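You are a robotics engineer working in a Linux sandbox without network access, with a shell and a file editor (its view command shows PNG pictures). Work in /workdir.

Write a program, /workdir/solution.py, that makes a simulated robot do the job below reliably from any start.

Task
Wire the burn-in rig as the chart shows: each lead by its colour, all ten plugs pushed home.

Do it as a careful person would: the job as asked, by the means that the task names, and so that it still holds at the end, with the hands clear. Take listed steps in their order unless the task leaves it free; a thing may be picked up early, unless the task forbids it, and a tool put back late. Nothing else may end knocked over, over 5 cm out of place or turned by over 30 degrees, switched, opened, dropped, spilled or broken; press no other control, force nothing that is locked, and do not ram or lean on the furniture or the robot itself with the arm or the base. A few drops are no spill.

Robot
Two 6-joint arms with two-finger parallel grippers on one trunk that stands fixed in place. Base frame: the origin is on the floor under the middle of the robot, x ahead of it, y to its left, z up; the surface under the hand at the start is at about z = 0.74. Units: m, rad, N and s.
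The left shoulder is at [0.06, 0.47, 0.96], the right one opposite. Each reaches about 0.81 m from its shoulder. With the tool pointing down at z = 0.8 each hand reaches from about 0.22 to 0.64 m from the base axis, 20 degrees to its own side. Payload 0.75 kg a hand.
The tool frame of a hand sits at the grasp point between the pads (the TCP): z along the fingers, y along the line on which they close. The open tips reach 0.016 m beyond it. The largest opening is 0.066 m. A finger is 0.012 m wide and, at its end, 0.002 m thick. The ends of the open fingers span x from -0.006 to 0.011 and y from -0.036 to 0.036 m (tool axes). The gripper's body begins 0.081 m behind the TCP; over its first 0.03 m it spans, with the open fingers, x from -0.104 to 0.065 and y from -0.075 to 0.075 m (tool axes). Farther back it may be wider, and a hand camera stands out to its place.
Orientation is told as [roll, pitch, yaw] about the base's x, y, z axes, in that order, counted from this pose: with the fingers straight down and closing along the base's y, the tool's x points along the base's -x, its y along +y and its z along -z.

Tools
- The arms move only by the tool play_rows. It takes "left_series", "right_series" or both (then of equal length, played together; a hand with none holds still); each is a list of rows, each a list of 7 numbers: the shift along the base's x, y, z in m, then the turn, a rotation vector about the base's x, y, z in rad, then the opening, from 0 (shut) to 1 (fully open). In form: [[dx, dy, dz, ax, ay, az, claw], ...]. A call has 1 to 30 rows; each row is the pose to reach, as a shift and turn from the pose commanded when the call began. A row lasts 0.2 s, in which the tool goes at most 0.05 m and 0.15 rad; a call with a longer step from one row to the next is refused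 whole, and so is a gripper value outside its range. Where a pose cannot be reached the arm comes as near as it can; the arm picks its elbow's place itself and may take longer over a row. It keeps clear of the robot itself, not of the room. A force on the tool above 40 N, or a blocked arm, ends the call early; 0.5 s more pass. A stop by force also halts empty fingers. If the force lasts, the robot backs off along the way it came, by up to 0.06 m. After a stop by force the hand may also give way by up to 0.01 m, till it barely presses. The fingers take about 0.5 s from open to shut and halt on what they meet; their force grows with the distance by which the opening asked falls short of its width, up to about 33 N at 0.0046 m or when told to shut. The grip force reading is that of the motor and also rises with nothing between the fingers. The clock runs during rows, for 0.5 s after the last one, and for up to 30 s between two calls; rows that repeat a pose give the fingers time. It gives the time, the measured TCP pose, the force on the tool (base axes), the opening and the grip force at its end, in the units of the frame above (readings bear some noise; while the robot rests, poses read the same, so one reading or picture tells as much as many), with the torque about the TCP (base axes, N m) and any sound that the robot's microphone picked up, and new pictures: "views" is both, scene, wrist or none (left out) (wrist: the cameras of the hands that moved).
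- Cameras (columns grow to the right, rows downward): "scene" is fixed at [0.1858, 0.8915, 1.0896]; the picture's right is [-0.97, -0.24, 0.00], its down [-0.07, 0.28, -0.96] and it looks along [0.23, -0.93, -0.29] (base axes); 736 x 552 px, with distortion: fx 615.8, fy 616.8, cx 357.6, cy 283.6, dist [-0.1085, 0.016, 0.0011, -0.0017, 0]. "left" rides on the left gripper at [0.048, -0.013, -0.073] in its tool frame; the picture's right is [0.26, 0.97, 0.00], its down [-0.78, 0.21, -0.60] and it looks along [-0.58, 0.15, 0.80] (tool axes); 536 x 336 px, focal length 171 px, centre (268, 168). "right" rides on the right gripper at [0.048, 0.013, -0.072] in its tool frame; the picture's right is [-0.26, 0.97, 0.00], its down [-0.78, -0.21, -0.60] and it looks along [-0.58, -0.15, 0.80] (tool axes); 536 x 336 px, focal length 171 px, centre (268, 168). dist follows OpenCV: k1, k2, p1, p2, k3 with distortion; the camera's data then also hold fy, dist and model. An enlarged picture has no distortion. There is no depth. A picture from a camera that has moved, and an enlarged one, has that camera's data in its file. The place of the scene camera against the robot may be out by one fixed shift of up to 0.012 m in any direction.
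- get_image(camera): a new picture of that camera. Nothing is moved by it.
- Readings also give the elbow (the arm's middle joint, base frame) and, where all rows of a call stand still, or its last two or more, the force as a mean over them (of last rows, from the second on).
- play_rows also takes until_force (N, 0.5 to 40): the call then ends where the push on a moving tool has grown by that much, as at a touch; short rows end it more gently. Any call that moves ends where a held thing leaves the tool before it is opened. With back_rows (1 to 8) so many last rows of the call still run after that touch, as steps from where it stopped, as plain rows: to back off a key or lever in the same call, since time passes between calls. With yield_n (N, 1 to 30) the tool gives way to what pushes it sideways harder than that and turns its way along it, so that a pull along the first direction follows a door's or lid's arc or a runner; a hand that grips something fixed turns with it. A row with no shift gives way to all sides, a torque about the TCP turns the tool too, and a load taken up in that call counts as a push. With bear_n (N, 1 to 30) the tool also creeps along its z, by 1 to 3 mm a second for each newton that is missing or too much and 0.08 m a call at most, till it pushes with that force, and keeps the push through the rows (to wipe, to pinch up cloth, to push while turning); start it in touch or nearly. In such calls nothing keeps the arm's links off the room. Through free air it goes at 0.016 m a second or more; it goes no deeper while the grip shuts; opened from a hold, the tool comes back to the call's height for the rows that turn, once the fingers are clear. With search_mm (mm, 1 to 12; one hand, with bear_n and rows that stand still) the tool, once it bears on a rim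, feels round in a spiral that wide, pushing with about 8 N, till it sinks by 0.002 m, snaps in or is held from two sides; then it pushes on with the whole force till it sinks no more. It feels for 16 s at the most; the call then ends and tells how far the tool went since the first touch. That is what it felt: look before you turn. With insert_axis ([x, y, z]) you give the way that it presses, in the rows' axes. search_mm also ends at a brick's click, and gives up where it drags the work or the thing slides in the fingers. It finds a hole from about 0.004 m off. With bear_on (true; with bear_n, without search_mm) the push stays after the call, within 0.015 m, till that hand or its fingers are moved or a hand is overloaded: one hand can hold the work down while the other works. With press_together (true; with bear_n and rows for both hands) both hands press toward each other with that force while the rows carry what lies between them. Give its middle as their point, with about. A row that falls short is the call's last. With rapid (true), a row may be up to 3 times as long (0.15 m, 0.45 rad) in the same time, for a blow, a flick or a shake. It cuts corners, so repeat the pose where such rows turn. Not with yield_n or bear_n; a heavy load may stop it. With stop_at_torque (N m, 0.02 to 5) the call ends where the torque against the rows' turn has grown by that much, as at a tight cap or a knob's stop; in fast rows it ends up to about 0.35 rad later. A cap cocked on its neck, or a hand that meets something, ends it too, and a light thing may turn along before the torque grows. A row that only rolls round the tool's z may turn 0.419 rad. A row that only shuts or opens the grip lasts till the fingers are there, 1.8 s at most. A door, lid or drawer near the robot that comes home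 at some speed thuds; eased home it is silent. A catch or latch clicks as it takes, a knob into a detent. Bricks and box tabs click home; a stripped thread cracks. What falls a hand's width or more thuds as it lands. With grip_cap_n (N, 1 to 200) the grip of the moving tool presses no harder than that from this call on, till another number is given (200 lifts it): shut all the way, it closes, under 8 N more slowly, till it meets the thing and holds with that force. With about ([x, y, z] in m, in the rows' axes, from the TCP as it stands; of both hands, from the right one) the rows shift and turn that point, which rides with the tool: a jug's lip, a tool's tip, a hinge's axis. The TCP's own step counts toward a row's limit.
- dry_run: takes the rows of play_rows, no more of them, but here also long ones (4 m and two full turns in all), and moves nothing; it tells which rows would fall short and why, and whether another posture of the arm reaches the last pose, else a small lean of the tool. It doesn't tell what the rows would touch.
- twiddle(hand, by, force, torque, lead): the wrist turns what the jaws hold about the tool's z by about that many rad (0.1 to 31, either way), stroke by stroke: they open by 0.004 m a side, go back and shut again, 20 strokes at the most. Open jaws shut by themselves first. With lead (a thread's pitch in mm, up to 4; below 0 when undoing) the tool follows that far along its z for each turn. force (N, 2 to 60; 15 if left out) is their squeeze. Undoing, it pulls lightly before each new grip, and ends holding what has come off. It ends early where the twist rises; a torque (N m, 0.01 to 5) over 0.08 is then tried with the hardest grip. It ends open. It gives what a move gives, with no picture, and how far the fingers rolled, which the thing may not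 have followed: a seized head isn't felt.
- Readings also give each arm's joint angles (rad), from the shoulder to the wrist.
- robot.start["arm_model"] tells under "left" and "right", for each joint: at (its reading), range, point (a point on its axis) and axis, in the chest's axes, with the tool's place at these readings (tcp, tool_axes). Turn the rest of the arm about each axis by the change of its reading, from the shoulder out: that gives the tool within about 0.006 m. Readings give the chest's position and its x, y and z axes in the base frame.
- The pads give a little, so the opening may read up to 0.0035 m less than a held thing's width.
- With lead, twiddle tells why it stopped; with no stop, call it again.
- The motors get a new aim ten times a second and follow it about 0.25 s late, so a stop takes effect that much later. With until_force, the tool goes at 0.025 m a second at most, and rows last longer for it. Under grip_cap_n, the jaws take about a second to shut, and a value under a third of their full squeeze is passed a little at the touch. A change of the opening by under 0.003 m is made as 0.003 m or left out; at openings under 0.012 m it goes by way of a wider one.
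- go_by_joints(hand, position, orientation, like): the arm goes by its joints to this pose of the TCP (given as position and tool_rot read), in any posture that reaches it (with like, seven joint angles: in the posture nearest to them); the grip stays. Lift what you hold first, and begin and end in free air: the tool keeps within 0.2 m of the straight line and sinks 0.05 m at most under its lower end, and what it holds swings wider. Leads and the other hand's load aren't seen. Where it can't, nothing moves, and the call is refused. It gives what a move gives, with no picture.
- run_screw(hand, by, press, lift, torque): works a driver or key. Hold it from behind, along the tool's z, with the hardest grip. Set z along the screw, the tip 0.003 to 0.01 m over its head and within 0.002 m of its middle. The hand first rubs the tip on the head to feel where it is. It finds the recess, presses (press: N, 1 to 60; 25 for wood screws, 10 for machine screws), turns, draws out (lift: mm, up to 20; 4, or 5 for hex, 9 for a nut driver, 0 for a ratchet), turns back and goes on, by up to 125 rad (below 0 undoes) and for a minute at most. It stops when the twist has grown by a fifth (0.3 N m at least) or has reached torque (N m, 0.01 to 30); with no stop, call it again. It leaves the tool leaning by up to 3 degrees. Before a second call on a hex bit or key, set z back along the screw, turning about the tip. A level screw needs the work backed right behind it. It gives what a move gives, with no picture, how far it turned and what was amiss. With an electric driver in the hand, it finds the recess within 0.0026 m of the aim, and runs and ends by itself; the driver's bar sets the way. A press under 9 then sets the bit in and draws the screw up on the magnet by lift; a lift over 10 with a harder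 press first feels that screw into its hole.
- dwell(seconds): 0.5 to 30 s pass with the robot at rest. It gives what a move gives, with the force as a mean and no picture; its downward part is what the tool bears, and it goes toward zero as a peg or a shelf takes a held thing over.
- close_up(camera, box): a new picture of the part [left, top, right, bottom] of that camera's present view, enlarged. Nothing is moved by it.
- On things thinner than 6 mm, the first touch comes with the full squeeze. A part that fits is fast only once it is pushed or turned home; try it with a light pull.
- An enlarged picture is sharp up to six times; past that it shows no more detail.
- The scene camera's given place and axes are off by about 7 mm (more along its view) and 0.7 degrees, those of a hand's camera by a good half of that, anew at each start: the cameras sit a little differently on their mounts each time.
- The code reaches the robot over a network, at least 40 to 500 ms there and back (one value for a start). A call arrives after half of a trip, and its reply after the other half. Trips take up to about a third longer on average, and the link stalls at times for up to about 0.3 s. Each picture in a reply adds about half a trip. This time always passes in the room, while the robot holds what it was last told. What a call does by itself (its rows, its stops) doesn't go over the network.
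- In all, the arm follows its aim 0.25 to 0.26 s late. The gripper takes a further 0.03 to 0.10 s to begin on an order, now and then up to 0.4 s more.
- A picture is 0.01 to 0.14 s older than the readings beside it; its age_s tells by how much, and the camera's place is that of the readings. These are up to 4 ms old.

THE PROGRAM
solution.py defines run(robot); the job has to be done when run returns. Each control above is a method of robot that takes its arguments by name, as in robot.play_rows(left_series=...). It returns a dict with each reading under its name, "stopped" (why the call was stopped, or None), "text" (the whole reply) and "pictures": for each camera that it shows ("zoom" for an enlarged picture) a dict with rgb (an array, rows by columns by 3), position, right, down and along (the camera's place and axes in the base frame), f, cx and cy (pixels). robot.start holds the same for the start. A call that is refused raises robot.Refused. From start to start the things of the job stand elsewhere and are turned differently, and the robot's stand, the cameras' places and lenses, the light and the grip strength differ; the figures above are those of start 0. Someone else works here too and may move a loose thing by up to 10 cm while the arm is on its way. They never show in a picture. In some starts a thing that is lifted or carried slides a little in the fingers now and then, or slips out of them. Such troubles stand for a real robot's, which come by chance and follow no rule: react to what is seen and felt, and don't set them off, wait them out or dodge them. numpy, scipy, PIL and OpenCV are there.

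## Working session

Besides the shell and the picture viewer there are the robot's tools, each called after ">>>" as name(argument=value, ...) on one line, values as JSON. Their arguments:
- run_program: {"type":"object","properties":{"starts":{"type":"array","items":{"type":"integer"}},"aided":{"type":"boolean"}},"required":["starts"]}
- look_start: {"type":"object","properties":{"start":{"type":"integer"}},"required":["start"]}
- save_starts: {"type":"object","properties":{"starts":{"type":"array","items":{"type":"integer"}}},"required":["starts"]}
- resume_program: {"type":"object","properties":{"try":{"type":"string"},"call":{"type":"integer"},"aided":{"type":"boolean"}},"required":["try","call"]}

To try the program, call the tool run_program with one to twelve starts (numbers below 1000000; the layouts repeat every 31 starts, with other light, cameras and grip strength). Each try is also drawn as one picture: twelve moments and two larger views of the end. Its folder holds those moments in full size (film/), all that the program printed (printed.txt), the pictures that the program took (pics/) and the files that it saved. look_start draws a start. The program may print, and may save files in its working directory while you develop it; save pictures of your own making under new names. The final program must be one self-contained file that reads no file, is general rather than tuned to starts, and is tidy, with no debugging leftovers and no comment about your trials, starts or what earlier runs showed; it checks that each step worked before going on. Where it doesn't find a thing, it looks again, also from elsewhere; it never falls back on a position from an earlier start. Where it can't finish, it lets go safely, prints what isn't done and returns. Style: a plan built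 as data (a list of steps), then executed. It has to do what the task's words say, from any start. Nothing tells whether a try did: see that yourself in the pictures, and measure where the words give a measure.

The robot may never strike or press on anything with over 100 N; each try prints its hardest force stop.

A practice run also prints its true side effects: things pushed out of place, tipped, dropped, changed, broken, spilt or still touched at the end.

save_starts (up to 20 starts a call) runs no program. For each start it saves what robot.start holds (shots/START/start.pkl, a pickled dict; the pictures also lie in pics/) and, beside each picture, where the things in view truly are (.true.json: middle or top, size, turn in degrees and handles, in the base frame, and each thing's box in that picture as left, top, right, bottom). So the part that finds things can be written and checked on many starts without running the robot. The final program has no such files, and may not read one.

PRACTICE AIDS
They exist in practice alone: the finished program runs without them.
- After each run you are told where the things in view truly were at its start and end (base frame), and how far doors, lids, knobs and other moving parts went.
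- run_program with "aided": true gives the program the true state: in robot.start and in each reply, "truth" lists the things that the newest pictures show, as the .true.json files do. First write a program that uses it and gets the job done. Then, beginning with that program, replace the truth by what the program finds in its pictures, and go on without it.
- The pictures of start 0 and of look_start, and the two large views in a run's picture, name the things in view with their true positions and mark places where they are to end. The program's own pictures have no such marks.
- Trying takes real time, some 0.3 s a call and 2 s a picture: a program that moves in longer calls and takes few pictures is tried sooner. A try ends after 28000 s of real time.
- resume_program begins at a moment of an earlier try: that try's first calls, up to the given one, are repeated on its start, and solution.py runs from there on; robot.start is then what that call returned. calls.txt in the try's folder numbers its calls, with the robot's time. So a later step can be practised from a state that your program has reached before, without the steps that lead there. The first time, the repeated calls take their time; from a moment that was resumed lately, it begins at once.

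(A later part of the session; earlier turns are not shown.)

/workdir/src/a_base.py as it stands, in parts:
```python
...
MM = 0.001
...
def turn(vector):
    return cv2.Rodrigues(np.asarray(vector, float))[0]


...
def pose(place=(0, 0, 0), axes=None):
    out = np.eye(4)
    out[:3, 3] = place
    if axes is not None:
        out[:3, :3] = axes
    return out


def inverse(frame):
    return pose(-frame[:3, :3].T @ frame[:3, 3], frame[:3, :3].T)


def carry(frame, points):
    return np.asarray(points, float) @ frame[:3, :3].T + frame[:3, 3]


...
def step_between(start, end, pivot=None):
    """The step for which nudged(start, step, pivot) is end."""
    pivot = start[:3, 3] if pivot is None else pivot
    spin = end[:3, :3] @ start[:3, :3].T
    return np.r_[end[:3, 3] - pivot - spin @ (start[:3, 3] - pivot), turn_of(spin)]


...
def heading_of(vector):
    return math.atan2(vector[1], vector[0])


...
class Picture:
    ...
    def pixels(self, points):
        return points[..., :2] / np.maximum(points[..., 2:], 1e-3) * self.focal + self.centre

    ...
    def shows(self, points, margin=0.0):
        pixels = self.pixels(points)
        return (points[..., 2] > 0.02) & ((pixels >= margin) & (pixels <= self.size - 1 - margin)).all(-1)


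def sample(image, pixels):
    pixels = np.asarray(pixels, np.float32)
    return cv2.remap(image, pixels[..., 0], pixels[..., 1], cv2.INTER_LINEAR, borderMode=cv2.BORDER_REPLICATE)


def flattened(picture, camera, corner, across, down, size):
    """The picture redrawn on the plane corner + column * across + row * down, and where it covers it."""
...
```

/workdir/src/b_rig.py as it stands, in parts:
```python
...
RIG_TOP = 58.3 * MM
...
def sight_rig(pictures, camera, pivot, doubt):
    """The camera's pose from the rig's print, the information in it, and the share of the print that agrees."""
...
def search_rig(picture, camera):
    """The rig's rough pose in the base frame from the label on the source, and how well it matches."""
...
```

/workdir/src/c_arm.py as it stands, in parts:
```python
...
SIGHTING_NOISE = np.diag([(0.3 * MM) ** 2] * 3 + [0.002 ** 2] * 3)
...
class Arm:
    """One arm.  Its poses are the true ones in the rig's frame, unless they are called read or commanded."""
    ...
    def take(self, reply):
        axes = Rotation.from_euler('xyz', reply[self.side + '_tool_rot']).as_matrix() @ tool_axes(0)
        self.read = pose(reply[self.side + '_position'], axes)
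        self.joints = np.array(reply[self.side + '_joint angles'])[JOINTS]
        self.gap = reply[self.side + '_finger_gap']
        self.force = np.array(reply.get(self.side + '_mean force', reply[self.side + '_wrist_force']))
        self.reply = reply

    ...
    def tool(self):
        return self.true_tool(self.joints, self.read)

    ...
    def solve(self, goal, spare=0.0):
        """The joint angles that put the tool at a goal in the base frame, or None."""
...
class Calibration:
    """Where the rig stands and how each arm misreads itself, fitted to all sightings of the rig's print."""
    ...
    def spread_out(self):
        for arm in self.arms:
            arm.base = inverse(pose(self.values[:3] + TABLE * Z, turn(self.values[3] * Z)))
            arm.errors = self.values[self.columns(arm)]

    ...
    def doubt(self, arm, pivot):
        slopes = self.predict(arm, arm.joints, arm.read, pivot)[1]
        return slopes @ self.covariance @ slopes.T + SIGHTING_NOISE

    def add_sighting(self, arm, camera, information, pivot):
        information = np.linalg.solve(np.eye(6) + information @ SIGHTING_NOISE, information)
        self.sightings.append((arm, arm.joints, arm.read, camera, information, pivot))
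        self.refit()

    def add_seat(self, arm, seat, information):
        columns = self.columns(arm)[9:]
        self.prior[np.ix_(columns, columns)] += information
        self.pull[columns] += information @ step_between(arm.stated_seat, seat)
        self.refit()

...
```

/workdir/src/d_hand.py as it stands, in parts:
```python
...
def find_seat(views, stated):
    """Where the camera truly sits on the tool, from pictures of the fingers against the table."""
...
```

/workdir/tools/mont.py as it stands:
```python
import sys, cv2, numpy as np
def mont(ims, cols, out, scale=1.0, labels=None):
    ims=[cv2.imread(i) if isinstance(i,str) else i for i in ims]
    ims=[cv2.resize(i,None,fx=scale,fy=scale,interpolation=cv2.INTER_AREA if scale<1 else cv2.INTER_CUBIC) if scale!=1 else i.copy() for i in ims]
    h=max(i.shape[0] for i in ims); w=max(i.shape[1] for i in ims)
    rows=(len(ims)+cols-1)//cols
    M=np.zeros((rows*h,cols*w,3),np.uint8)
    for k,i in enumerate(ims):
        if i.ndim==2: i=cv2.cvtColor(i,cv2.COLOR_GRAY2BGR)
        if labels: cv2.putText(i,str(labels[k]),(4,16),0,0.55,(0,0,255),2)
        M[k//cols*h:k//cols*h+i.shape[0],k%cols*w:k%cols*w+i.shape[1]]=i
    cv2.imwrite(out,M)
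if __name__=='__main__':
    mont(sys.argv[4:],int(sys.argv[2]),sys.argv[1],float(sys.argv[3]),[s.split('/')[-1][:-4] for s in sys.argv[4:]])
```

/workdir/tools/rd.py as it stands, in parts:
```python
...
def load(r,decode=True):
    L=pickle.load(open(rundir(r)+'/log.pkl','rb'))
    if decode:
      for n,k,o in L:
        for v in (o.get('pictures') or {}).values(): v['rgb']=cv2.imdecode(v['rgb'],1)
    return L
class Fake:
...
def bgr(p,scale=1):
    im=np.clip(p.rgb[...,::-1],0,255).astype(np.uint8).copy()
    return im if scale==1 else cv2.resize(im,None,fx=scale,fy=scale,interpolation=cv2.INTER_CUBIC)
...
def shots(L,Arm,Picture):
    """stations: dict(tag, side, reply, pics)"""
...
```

```bash
cd /workdir && cat tools/exp2.py tools/rec.py tools/rd.py tools/build.py tools/cal1.py; ls runs; ls runs/010_start1
```

```text
def aimed(arm, target, distance, heading, lean):
    """Tool pose for which the target lies amid the clear part of the picture."""
    axes = tool_axes(heading, lean)
    ray = unit(np.array([-0.16, 0, 1.0]))
    return pose(target - axes @ (arm.seat[:3, 3] + distance * ray), axes)

def run(robot):
    robot = Recorder(robot)
    try: body(robot)
    finally: robot.save()

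def body(robot):
    arms = [Arm(robot, s) for s in ('left', 'right')]
    cal = Calibration(arms)
    lens = Picture(robot.start['pictures']['left'])
    def base(arm, p, h, l): return arm.base @ pose(p, tool_axes(h, l))
    def park(arm): arm.travel(base(arm, [0.3, 0.45 * arm.sign, 1.0], 0, 0))
    def sight(arm, pics):
        pivot = arm.tool[:3, 3]
        c, g, share = sight_rig(pics, arm.camera, pivot, cal.doubt(arm, pivot))
        if share > 0.35: cal.add_sighting(arm, c, g, pivot)
        return share
    for arm in arms: park(arm)
    for arm in arms:
        s = arm.sign
        arm.travel(base(arm, [0.33, 0.25 * s, 0.86], s * 1.3, -0.1))
        views = []
        for g in (20, 66):
            arm.grip(g * MM); robot.note('fingers', arm.side)
            views.append((arm.look(), arm.gap))
        seat, g, n = find_seat(views, arm.stated_seat)
        cal.add_seat(arm, seat, np.linalg.solve(np.eye(6) + g @ SIGHTING_NOISE * 2, g))
        arm.travel(arm.base @ aimed(arm, np.array([0.52, 0.02 * s, 0.8]), 0.3, 0, 0.5))
        robot.note('lock', arm.side)
        p = arm.look()
        rig, score = search_rig(p, inverse(arm.base) @ arm.camera)
        cam = inverse(rig) @ inverse(arm.base) @ arm.camera
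        z = arm.zoom(lens, carry(inverse(cam), [[x, y, z] for x, z in ((0, 0.02), (0.11, 0.058)) for y in (-0.11, 0.11)]))
        if arm is arms[0]:
            cal.values[:4] = [*rig[:2, 3], 0, heading_of(rig[:3, 0])]; cal.spread_out()
        pivot = np.array([.03, 0, RIG_TOP])
        c, g, share = sight_rig([p, z], cam, pivot, np.diag([.004**2] * 2 + [.008**2] + [.035**2] * 2 + [.025**2]))
        cal.add_sighting(arm, c, g, pivot)
        out = [n, score, share]
        for y, d, h, l in ((0.03, 0.17, -0.3, 0.6), (0.25, 0.16, 0.1, 0.5), (0.2, 0.2, 0.9, 0.3)):
            t = np.array([0, y * s, 0.045])
            ok = arm.travel(aimed(arm, t, d, h * s, l))
            robot.note('station', arm.side, ok)
            out.append(sight(arm, [arm.look()]) * ok)
        for y in (0.07, 0.26, 0.45):
            t = np.array([0.355, y * s, TABLE])
            ok = arm.travel(arm.base @ aimed(arm, t, 0.42, s * 1.57, -0.16))
            robot.note('tile', arm.side, ok)
            z = arm.zoom(lens, carry(inverse(arm.camera) @ arm.base, [t + [k * 0.21, 0, 0] for k in (-1, 1)]))
            out.append(sight(arm, [z]) * ok)
        park(arm)
        print(arm.side, np.array(out), np.degrees(arm.errors[:6]))
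    print(cal.values[:4] * 1000)
import pickle
np.set_printoptions(precision=2, suppress=True, linewidth=200)
class Recorder:
    def __init__(s, robot):
        s.robot, s.log, s.Refused = robot, [], robot.Refused
        s.start = robot.start; s.keep('start', {}, robot.start)
    def keep(s, name, kw, o):
        o = dict(o)
        if o.get('pictures'):
            o['pictures'] = {k: dict(v, rgb=cv2.imencode('.png', np.asarray(v['rgb']), [cv2.IMWRITE_PNG_COMPRESSION, 1])[1]) for k, v in o['pictures'].items()}
        s.log.append((name, kw, o))
    def note(s, *a): s.log.append(('note', a, {}))
    def __getattr__(s, name):
        def call(**kw):
            o = getattr(s.robot, name)(**kw); s.keep(name, kw, o); return o
        return call
    def save(s): pickle.dump(s.log, open('log.pkl', 'wb'))
import sys,pickle,glob,os; sys.path[:0]=['/workdir/src','/workdir/tools']
import cv2,numpy as np
from mont import mont
np.set_printoptions(precision=2, suppress=True, linewidth=200)
def rundir(r): return r if os.path.isdir(str(r)) else ("/workdir/runs/%03d_start%s"%(int(r.split(":")[0]),r.split(":")[1]) if ":" in str(r) else glob.glob(f"/workdir/runs/{int(r):03d}_*")[0])
def load(r,decode=True):
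    L=pickle.load(open(rundir(r)+'/log.pkl','rb'))
    if decode:
      for n,k,o in L:
        for v in (o.get('pictures') or {}).values(): v['rgb']=cv2.imdecode(v['rgb'],1)
    return L
class Fake:
    def __init__(s,start): s.start=start
def bgr(p,scale=1):
    im=np.clip(p.rgb[...,::-1],0,255).astype(np.uint8).copy()
    return im if scale==1 else cv2.resize(im,None,fx=scale,fy=scale,interpolation=cv2.INTER_CUBIC)
def dots(im,px,col=(0,0,255),scale=1,r=0):
    for u in np.asarray(px).reshape(-1,2):
        if np.abs(u).max()<5000: cv2.circle(im,tuple(int(v) for v in (u+.5)*scale),r,col,-1)
    return im
def up(im): return cv2.rotate(im,cv2.ROTATE_180)
def shots(L,Arm,Picture):
    """stations: dict(tag, side, reply, pics)"""
    out=[];tag=None;last=L[0][2]
    for n,k,o in L[1:]:
        if n=='note': tag=k; continue
        if 'left_position' in o: last=o
        for c,v in (o.get('pictures') or {}).items():
            if c=='scene': continue
            side=k.get('camera',c)
            if out and out[-1]['side']==side and out[-1]['mv'] is mv: out[-1]['pics'].append(Picture(v))
            else: out.append(dict(tag=tag,side=side,reply=last,pics=[Picture(v)],mv=mv))
        if n not in('get_image','close_up'): mv=o
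    return out
import sys,re,glob
# usage: build.py out file...
out=sys.argv[1]; parts=[]
for f in sys.argv[2:]:
    t=open(f).read(); t=re.sub(r'^from [a-z]_\w+ import \*\n','',t,flags=re.M); parts.append(t.strip('\n'))
open(out,'w').write('\n\n\n'.join(parts)+'\n')
import sys; sys.path[:0]=['/workdir/tools']
from rd import *
from d_hand import *
import time
def calibrate(r,verbose=True,useseat=True):
    L=load(r); S=shots(L,Arm,Picture); arms=[Arm(Fake(L[0][2]),s) for s in('left','right')]; cal=Calibration(arms)
    for a in arms:
        V=[(s['pics'][0],s['reply'][a.side+'_finger_gap']) for s in S if s['tag'][0]=='fingers' and s['side']==a.side][::2]
        seat,g,n=find_seat(V,a.stated_seat); a.fs=step_between(a.stated_seat,seat)
        if useseat: cal.add_seat(a,seat,np.linalg.solve(np.eye(6)+g@SIGHTING_NOISE*2,g))
    for s in S:
        a=arms[s['side']=='right']; a.take(s['reply']); t=time.time()
        pivot=a.tool[:3,3]; cam=a.camera
        if s['tag'][0]=='lock':
            rig,score=search_rig(s['pics'][0],inverse(a.base)@a.camera)
            if a.side=='left': cal.values[:4]=[*rig[:2,3],0,heading_of(rig[:3,0])]; cal.spread_out()
            cam=inverse(rig)@inverse(a.base)@a.camera; pivot=np.array([.03,0,RIG_TOP]); doubt=np.diag([.004**2]*2+[.008**2]+[.035**2]*2+[.025**2])
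        else: doubt=cal.doubt(a,pivot)
        c,g,share=sight_rig(s['pics'],cam,pivot,doubt)
        if share<=0: c,g,share=sight_rig(s['pics'][:1],cam,pivot,doubt)
        d=step_between(cam,c,pivot)
        if share>0.35: cal.add_sighting(a,c,g,pivot)
        s['cam']=c;s['share']=share; s['piv']=pivot; s['g']=g
        if verbose: print(s['tag'][:2],f'{share:.2f}',d*1000,np.sqrt(np.diag(doubt))*1000,f'{time.time()-t:.2f}')
    print(r,'rig',cal.values[:3]*1000,np.degrees(cal.values[3:4]))
    for a in arms: print(' dq',np.degrees(a.errors[:6]),'shift',a.errors[6:9]*1000,'seat',a.errors[9:]*1000,'fingers',a.fs*1000)
    R=[]
    for arm,j,read,seen,inf,piv in cal.sightings:
        m=step_between(cal.predict(arm,j,read,piv)[0],seen,piv); R.append(m@inf@m)
    print(' chi2',np.array(R))
    return L,S,arms,cal
if __name__=='__main__':
    for st in sys.argv[1:]: calibrate(st,len(sys.argv)<4)
002_start1
004_start0
005_start0
006_start0
007_start0
008_start0
009_start0
009_start11
009_start23
009_start30
009_start7
009_start8
010_start1
010_start15
010_start2
010_start20
010_start21
010_start27
010_start3
010_start4
010_start5
010_start7
010_start8
010_start9
calls.txt
film
film.png
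log.pkl
pics
printed.txt
solution.py
```

```bash
cd /workdir && cat > tools/cal2.py <<'EOF'
import sys; sys.path[:0]=['/workdir/tools']
from rd import *
from e_plug import *
import time,json
def calibrate(r,verbose=False):
    L=load(r); S=shots(L,Arm,Picture); arms=[Arm(Fake(L[0][2]),s) for s in('left','right')]; cal=Calibration(arms)
    done=set()
    for s in S:
        a=arms[s['side']=='right']; a.take(s['reply'])
        if s['tag'][0]=='fingers':
            if a.side in done: continue
            done.add(a.side)
            V=[(t['pics'][0],t['reply'][a.side+'_finger_gap']) for t in S if t['tag'][0]=='fingers' and t['side']==a.side]
            seat,g,n=find_seat(V,a.stated_seat); cal.add_seat(a,seat,np.linalg.solve(np.eye(6)+g@SIGHTING_NOISE*2,g)); continue
        pivot=a.tool[:3,3]; cam=a.camera
        if s['tag'][0]=='lock':
            rig,score=search_rig(s['pics'][0],inverse(a.base)@a.camera)
            cam=inverse(rig)@inverse(a.base)@a.camera
            if a.side=='left': cal.values[:4]=[*rig[:2,3],0,heading_of(rig[:3,0])]; cal.spread_out()
            pivot=np.array([.03,0,RIG_TOP]); doubt=np.diag([.004**2]*2+[.008**2]+[.035**2]*2+[.025**2])
        else: doubt=cal.doubt(a,pivot)
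        c,g,share=sight_rig(s['pics'],cam,pivot,doubt)
        d=step_between(cam,c,pivot)
        if share>0.35: cal.add_sighting(a,c,g,pivot)
        s['share']=share
        if verbose: print(s['tag'][:2],f'{share:.2f}',d*1000,np.sqrt(np.diag(doubt))*1000)
    for s in S:
        a=arms[s['side']=='right']; a.take(s['reply']); s['cam']=a.camera; s['tool']=a.tool; s['seat']=a.seat; s['gap']=a.gap
    print(r,'rig',cal.values[:3]*1000,np.degrees(cal.values[3:4]))
    for a in arms: print(' dq',np.degrees(a.errors[:6]),'shift',a.errors[6:9]*1000,'seat',a.errors[9:]*1000)
    return L,S,arms,cal
if __name__=='__main__':
    os.makedirs('/workdir/cache',exist_ok=True)
    for st in sys.argv[1:]:
        L,S,arms,cal=calibrate(st,len(sys.argv)<3)
        T=[dict(tag=s['tag'],side=s['side'],cam=s['cam'],tool=s['tool'],seat=s['seat'],gap=s['gap'],pics=s['pics']) for s in S if s['tag'][0] in('tile','station','lock')]
        for t in T:
            for p in t['pics']: p.rgb=p.rgb.astype(np.uint8); p.grey=None
        pickle.dump(dict(tiles=T,base=arms[0].base),open('/workdir/cache/%s.pkl'%st.replace(':','_'),'wb'))
EOF
python tools/cal2.py 10:20 && time python tools/cal2.py 10:1 10:2 10:3 10:4 10:5 10:7 10:8 10:9 10:15 10:21 10:27; python -c "
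import json;print(json.dumps(json.load(open('/workdir/shots/1/pics/000_left.true.json')))[:1500])"; ls shots/1 shots/1/pics
```

```text
('lock', 'left') 0.66 [ -8.7    6.61   6.36 -43.5  -66.21  17.4 ] [ 4.  4.  8. 35. 35. 25.]
('station', 'left') 0.61 [ 6.14  1.71  4.69 -2.63 -2.27  0.44] [2.83 1.48 0.83 3.27 4.45 4.48]
('station', 'left') 0.43 [ 6.33  0.57  3.25 -4.43  3.77 -2.48] [2.57 0.71 0.64 2.94 3.18 3.27]
('station', 'left') 0.80 [-3.19  0.83  2.13 11.41  1.12  9.73] [0.79 0.65 0.57 4.04 3.84 2.88]
('tile', 'left') 0.88 [-1.98 -1.67  2.37 10.46  0.84  9.17] [0.81 0.77 0.6  4.55 4.39 3.58]
('tile', 'left') 0.97 [-2.15 -0.1   0.84  1.66  1.62  3.  ] [1.07 0.63 0.86 3.   3.49 2.88]
('tile', 'left') 0.00 [ 0. -0.  0.  0.  0.  0.] [1.15 0.84 0.67 2.56 2.97 2.55]
('lock', 'right') 0.91 [ -5.57   5.28   9.4   -4.41 -57.97  -2.57] [ 4.  4.  8. 35. 35. 25.]
('station', 'right') 0.87 [-5.48 -0.54 -0.03  1.03  0.87  1.39] [2.13 0.93 0.73 3.42 4.59 4.24]
('station', 'right') 0.97 [-1.67 -0.74 -0.11 -0.95 -2.78  2.3 ] [1.07 0.76 0.61 2.39 3.17 2.62]
('station', 'right') 0.89 [ 0.03 -0.   -0.12 -1.26  1.22  0.37] [0.59 0.56 0.42 3.39 2.78 2.42]
('tile', 'right') 0.78 [ 0.11 -0.41  0.05 -3.96 -0.15  2.08] [0.65 0.65 0.42 4.23 3.27 2.99]
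('tile', 'right') 0.74 [-0.04 -0.16  0.15 -2.41 -0.21 -0.32] [0.61 0.52 0.51 2.7  2.65 2.47]
('tile', 'right') 0.94 [-0.2  -0.65 -0.02 -2.87  1.06 -1.17] [0.76 0.68 0.5  2.36 2.63 2.34]
10:20 rig [ 466.63 -103.19   -1.33] [-0.51]
 dq [ 0.79  0.58 -0.12 -1.33 -4.11 -0.56] shift [-0.01 -2.58 -0.07] seat [ 2.01  1.97  0.4   3.99 -3.76  2.53]
 dq [ 0.66  0.42 -0.02 -3.53 -1.89  0.45] shift [0.01 2.58 0.4 ] seat [ 0.29  3.18  5.57 -4.02  6.7   3.85]
10:1 rig [454.31  -2.83  -1.53] [-0.76]
 dq [ 1.9   0.48  0.58 -4.29 -2.06  0.51] shift [-0.17 -1.12  1.61] seat [ 2.25 -1.15 -1.86  0.93 -8.42 -5.  ]
 dq [-0.58 -0.69  0.91  0.97  1.44  2.98] shift [ 0.17  1.12 -1.23] seat [-2.08  8.54  5.12 -3.54  7.25  1.55]
10:2 rig [455.13   0.37   0.06] [0.04]
 dq [-0.36 -0.19  0.17  1.56  0.61 -0.8 ] shift [-0.02  1.08 -0.56] seat [-2.52  0.17  3.6  -4.89  2.56 -1.73]
 dq [-0.67 -0.39  0.89  2.33 -0.57 -3.23] shift [ 0.02 -1.08  0.54] seat [-1.34  1.67  4.88 -5.56 -1.63 -0.45]
10:3 rig [460.36 -52.14   0.27] [-0.25]
 dq [ 0.08 -0.15  0.22  1.2  -2.03  0.32] shift [ 0.01 -0.31 -0.15] seat [ 0.75 -1.59  3.91 -3.1   3.19  2.33]
 dq [ 0.27 -0.2   0.49 -1.16 -1.02  0.02] shift [-0.01  0.31  0.08] seat [-1.39  5.27 -2.08  0.78 -2.33 -0.65]
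10:4 rig [506.76 -50.69   0.78] [-0.]
 dq [-0.29 -0.47  0.3   1.9  -0.28  2.  ] shift [ 0.01  0.93 -1.28] seat [-3.76 -4.42  2.57 -0.2   4.38 -6.41]
 dq [-0.09  0.08  0.08  0.41  0.15  1.8 ] shift [-0.01 -0.93  1.08] seat [-2.04  2.7  -3.9   4.17  5.68 -1.9 ]
10:5 rig [504.35 -47.67  -1.24] [0.3]
 dq [ 0.04 -0.15  0.55 -0.11  0.68 -0.66] shift [ 0.01  0.57 -0.24] seat [-1.22 -3.08  5.11  1.04 -1.1   0.18]
 dq [ 0.24  0.18  0.24  0.23 -0.1   0.88] shift [-0.01 -0.57  0.55] seat [-2.76 -2.49  3.64 -7.53  5.44 -8.05]
10:7 rig [455.41  -3.61  -2.08] [-0.7]
 dq [ 1.26  0.74 -0.28 -2.03 -0.87  1.02] shift [-0.13 -0.29  0.65] seat [-9.09 -0.45  8.9   3.13  0.09 -6.3 ]
 dq [-0.72  0.09  0.61  0.41  1.24 -0.26] shift [ 0.13  0.29 -0.13] seat [ 1.28  0.73 -0.71 -3.55 -4.25  0.59]
10:8 rig [456.4   -1.1    0.56] [-0.86]
 dq [ 2.46  0.16 -0.15 -5.2  -1.53 -2.02] shift [-0.31 -0.56  0.23] seat [ 1.14  4.19 -4.97 -4.48 -2.16 -5.29]
 dq [-2.16 -0.78  0.87  4.85  1.3   0.45] shift [ 0.31  0.56 -0.37] seat [ 3.71 -0.03 -6.87 -9.41  2.58 -1.32]
10:9 rig [452.34   1.58   1.03] [0.48]
 dq [-1.26  0.01  0.15  3.45  2.44 -3.12] shift [0.11 2.15 0.94] seat [-4.6   0.15  7.51 -0.17 -1.19  0.72]
 dq [ 0.43 -0.76  0.64  1.35 -0.4   1.81] shift [-0.11 -2.15 -1.2 ] seat [ -2.88 -10.06   5.22  -8.88   5.3    2.17]
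10:15 rig [462.47 -47.56   0.12] [0.54]
 dq [-1.03 -0.2   0.41  2.16 -0.53  3.2 ] shift [0.15 0.17 0.56] seat [ 0.85 -2.34 -2.59 -4.82  0.44 -3.45]
 dq [ 1.16  0.03  0.   -1.45 -2.68  1.07] shift [-0.15 -0.17 -0.6 ] seat [-0.35 -1.58  1.63 -7.87 -7.87  6.4 ]
10:21 rig [448.18 -52.48   0.78] [-0.44]
 dq [ 0.24 -0.51  0.6   1.68  0.6  -2.6 ] shift [-0.16  1.33  0.26] seat [-2.93 -3.08 -0.78  5.66  2.07 -0.61]
 dq [-2.1  -0.67  0.73  4.78  2.77 -2.23] shift [ 0.16 -1.33 -0.45] seat [-0.33  2.4  -3.23 -1.49  3.04  1.59]
10:27 rig [455.31 -47.28  -0.15] [0.2]
 dq [ 0.69  0.2   0.19 -2.61  0.76 -2.19] shift [-0.04 -0.94  0.1 ] seat [ 3.05 -1.05  8.7   4.62  0.1   1.71]
 dq [ 0.1  -0.09  0.37  0.66 -0.38  2.57] shift [ 0.04  0.94 -0.07] seat [-0.91  2.24 -1.14  0.05  0.4   1.91]
{"time_s": 0.0, "things": [{"name": "red lead", "centre": [0.258, 0.078, 0.743], "corners": [[0.243, -0.169, 0.746], [0.243, -0.169, 0.746], [0.265, 0.326, 0.746], [0.265, 0.326, 0.746]], "top_z": 0.746}, {"name": "red plug", "centre": [0.265, 0.348, 0.746], "size": [0.02, 0.012, 0.047], "yaw": -2.0, "tilt": 90, "foot_top_z": [0.74, 0.752], "box": [423, 0, 459, 14]}, {"name": "red plug", "centre": [0.244, -0.191, 0.746], "size": [0.02, 0.012, 0.047], "yaw": -176.0, "tilt": 90, "foot_top_z": [0.74, 0.752]}, {"name": "yellow lead", "centre": [0.433, -0.017, 0.743], "corners": [[0.42, 0.193, 0.746], [0.446, -0.227, 0.746], [0.446, -0.227, 0.746], [0.42, 0.193, 0.746]], "top_z": 0.746, "box": [0, 43, 286, 96]}, {"name": "yellow plug", "centre": [0.418, 0.214, 0.746], "size": [0.02, 0.012, 0.047], "yaw": 4.0, "tilt": 90, "foot_top_z": [0.74, 0.752], "box": [286, 89, 314, 105]}, {"name": "yellow plug", "centre": [0.447, -0.248, 0.746], "size": [0.02, 0.012, 0.047], "yaw": -176.0, "tilt": 90, "foot_top_z": [0.74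, 0.752]}, {"name": "green lead", "centre": [0.263, -0.114, 0.743], "corners": [[0.218, 0.127, 0.746], [0.311, -0.356, 0.746], [0.311, -0.356, 0.746], [0.218, 0.127, 0.746]], "top_z": 0.746}, {"name": "green plug", "centre": [0.22, 0.149, 0.746], "size": [0.02, 0.012, 0.047], "yaw": -6.0, "tilt": 90, "foot_top_z": [0.74, 0.752]}, {"name": "green plug", "centre": [0.315, -0.377, 0.746], "size": [0.02, 0.012, 0.047], "yaw": -170.0, "tilt": 90, "foot_top_z": [0.74, 0.752]}, {"na
shots/1:
pics
start.pkl

shots/1/pics:
000_left.json
000_left.png
000_left.true.json
000_right.json
000_right.png
000_right.true.json
000_scene.json
000_scene.png
000_scene.true.json
real	0m16.690s
user	0m20.679s
sys	0m0.993s
```

View /workdir/start0/pics/000_scene.png

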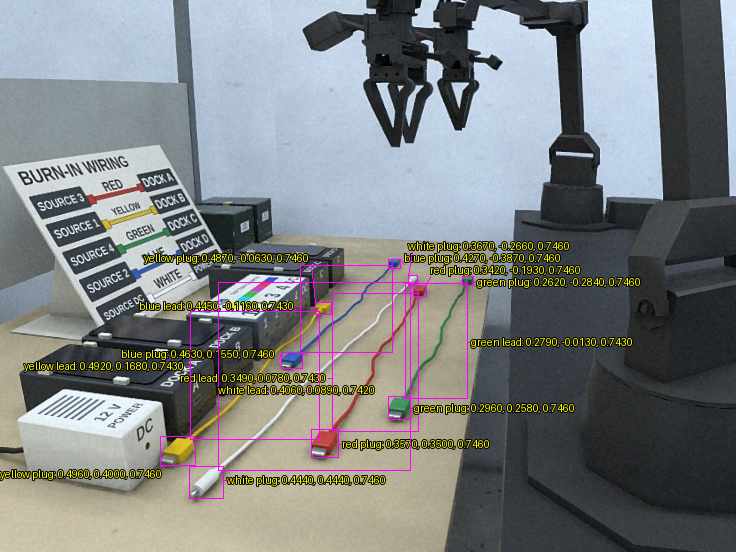

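```bash
cd /workdir && cat > tools/ortho.py <<'EOF'
import sys; sys.path[:0]=['/workdir/tools']
from rd import *
from e_plug import *
import json
def tiles(r):
    D=pickle.load(open('/workdir/cache/%s.pkl'%r,'rb'))
    for t in D['tiles']:
        for p in t['pics']: p.rgb=p.rgb.astype(np.float32); p.grey=p.rgb.mean(2)
    return D
def truth(start):
    out={}
    for c in ('scene','left','right'):
        for t in json.load(open(f'/workdir/shots/{start}/pics/000_{c}.true.json'))['things']:
            if t['name'].endswith('plug'):
                h=math.radians(t['yaw']+90); col=t['name'].split()[0]
                o=np.array(t['centre'])+(0.0122 if col=='white' else 0.0148)*np.array([math.cos(h),math.sin(h),0])
                out[(col,tuple(t['centre']))]=(col,pose(o,turn(h*Z)),t['tilt'])
    return list(out.values())
if __name__=='__main__':
    r=sys.argv[1]; D=tiles(r); ims=[]
    for t in D['tiles']:
        if t['tag'][0]!='tile': continue
        ims.append(bgr(t['pics'][0]))
    cv2.imwrite('v/t.png',np.vstack([np.hstack(ims[:3]),np.hstack(ims[3:])]))
    print(ims[0].shape,[t['pics'][0].focal for t in D['tiles']])
EOF
python tools/ortho.py 10_2
```

```text
(336, 536, 3) [170.8, 170.8, 170.8, 170.8, 437.3, 460.8, 465.6, 170.8, 170.8, 170.8, 170.8, 441.3, 461.2, 464.6]
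```

View /workdir/v/t.png

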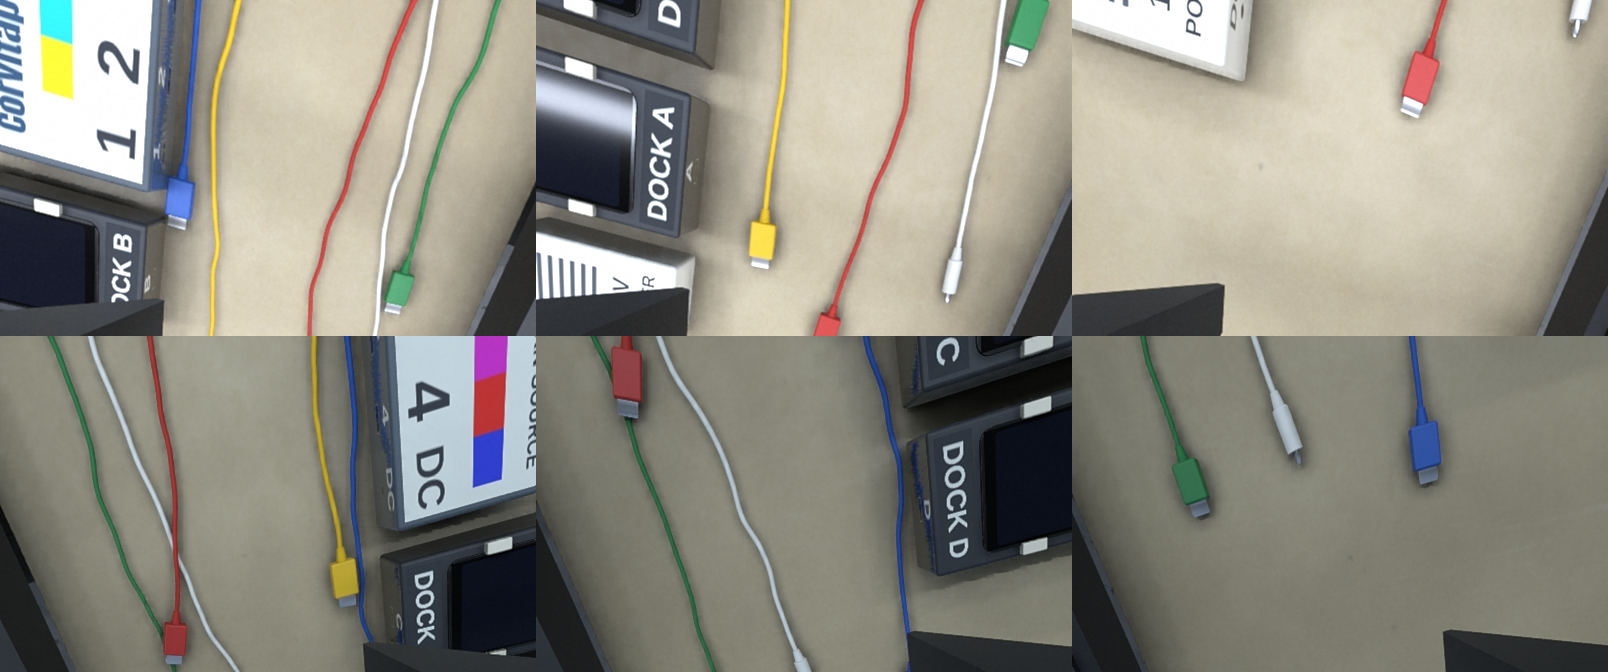

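```bash
cd /workdir && cat > tools/col.py <<'EOF'
from ortho import *
from collections import defaultdict
C=defaultdict(list); E=[]
for f in sorted(glob.glob('/workdir/cache/10_*.pkl')):
    r=os.path.basename(f)[:-4]; D=tiles(r); T=truth(r.split('_')[1])
    for t in D['tiles']:
        if t['tag'][0]!='tile': continue
        p=t['pics'][0]
        im,seen=flattened(p,t['cam'],np.array([-0.01,0.7,0]),-2*MM*Y,-2*MM*X,(700,125))
        tab=np.median(im[seen],0)
        for col,P,tilt in T:
            pts=carry(inverse(t['cam'])@D['base']@P,[[-0.014,0,0.0055]])
            if p.shows(pts,15)[0]:
                v=sample(p.rgb,p.pixels(pts)[None])[0,0]
                C[col].append(np.r_[v/tab,tab])
for c,v in C.items():
    v=np.array(v); b=v[:,:3]; ch=b/b.sum(1,keepdims=True)
    print(c,len(v)); print(' ratio',np.percentile(b,[3,25,50,75,97],0).T.round(2).tolist()); print(' chroma',np.percentile(ch,[3,25,50,75,97],0).T.round(2).tolist())
    if c=='white': print(np.c_[v,b[:,2]/b[:,0]])
EOF
python tools/col.py
```

```text
green 27
 ratio [[0.34, 0.38, 0.41, 0.44, 0.48], [0.75, 0.83, 0.87, 0.9, 0.93], [0.53, 0.63, 0.67, 0.71, 0.76]]
 chroma [[0.19, 0.21, 0.21, 0.22, 0.23], [0.43, 0.43, 0.45, 0.45, 0.47], [0.32, 0.34, 0.35, 0.35, 0.35]]
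yellow 25
 ratio [[0.89, 1.16, 1.33, 1.35, 1.38], [0.83, 1.04, 1.2, 1.22, 1.25], [0.33, 0.42, 0.47, 0.54, 0.65]]
 chroma [[0.4, 0.43, 0.44, 0.45, 0.46], [0.37, 0.39, 0.4, 0.4, 0.41], [0.13, 0.15, 0.16, 0.17, 0.23]]
blue 29
 ratio [[0.26, 0.36, 0.4, 0.44, 0.58], [0.42, 0.62, 0.66, 0.69, 0.75], [0.72, 1.28, 1.39, 1.42, 1.48]]
 chroma [[0.14, 0.16, 0.17, 0.17, 0.31], [0.26, 0.27, 0.27, 0.27, 0.33], [0.36, 0.55, 0.56, 0.57, 0.6]]
red 25
 ratio [[0.76, 1.03, 1.06, 1.12, 1.15], [0.28, 0.42, 0.46, 0.51, 0.61], [0.29, 0.47, 0.52, 0.59, 0.66]]
 chroma [[0.45, 0.51, 0.52, 0.54, 0.6], [0.19, 0.22, 0.22, 0.23, 0.26], [0.2, 0.25, 0.25, 0.26, 0.29]]
white 27
 ratio [[0.52, 0.84, 1.16, 1.28, 1.38], [0.53, 0.87, 1.24, 1.38, 1.5], [0.53, 0.89, 1.42, 1.6, 1.77]]
 chroma [[0.29, 0.3, 0.3, 0.31, 0.33], [0.32, 0.32, 0.32, 0.33, 0.34], [0.33, 0.36, 0.37, 0.38, 0.38]]
[[  1.3    1.4    1.61 171.67 162.5  140.82   1.24]
 [  0.69   0.7    0.76 128.94 110.65  89.97   1.1 ]
 [  1.36   1.49   1.76 134.49 128.24 109.33   1.29]
 [  0.6    0.6    0.6  113.63 109.75  94.15   0.99]
 [  1.25   1.31   1.48 203.56 194.59 172.17   1.19]
 [  1.33   1.45   1.7  124.69 123.91 110.82   1.27]
 [  0.89   0.89   0.9  169.38 167.79 152.91   1.01]
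 [  0.81   0.83   0.88 168.1  155.42 132.88   1.08]
 [  0.73   0.75   0.76 158.03 152.25 128.07   1.04]
 [  0.85   0.85   0.85 151.   144.34 123.61   1.  ]
 [  0.84   0.89   1.02 146.73 137.31 117.96   1.22]
 [  1.09   1.17   1.36 143.81 134.93 115.75   1.24]
 [  1.31   1.44   1.7  143.72 127.82 105.92   1.3 ]
 [  1.27   1.37   1.59 173.8  165.91 145.53   1.25]
 [  1.17   1.26   1.45 168.91 161.71 142.45   1.24]
 [  1.41   1.53   1.79 140.51 137.6  124.45   1.27]
 [  1.29   1.4    1.63 153.81 145.85 126.     1.27]
 [  1.21   1.32   1.54 156.38 150.66 133.06   1.28]
 [  1.08   1.15   1.31 163.12 145.38 123.75   1.21]
 [  1.16   1.24   1.42 191.26 171.29 146.44   1.22]
 [  1.25   1.35   1.58 146.28 138.42 122.38   1.27]
 [  1.27   1.35   1.53 181.69 182.99 165.62   1.2 ]
 [  0.23   0.26   0.3  166.28 165.42 149.06   1.35]
 [  1.13   1.21   1.41 134.5  133.45 117.96   1.25]
 [  1.05   1.12   1.29 101.59  99.    83.33   1.24]
 [  0.67   0.66   0.67 161.4  156.98 140.47   1.01]
 [  1.38   1.5    1.74 159.69 153.89 136.61   1.27]]
```

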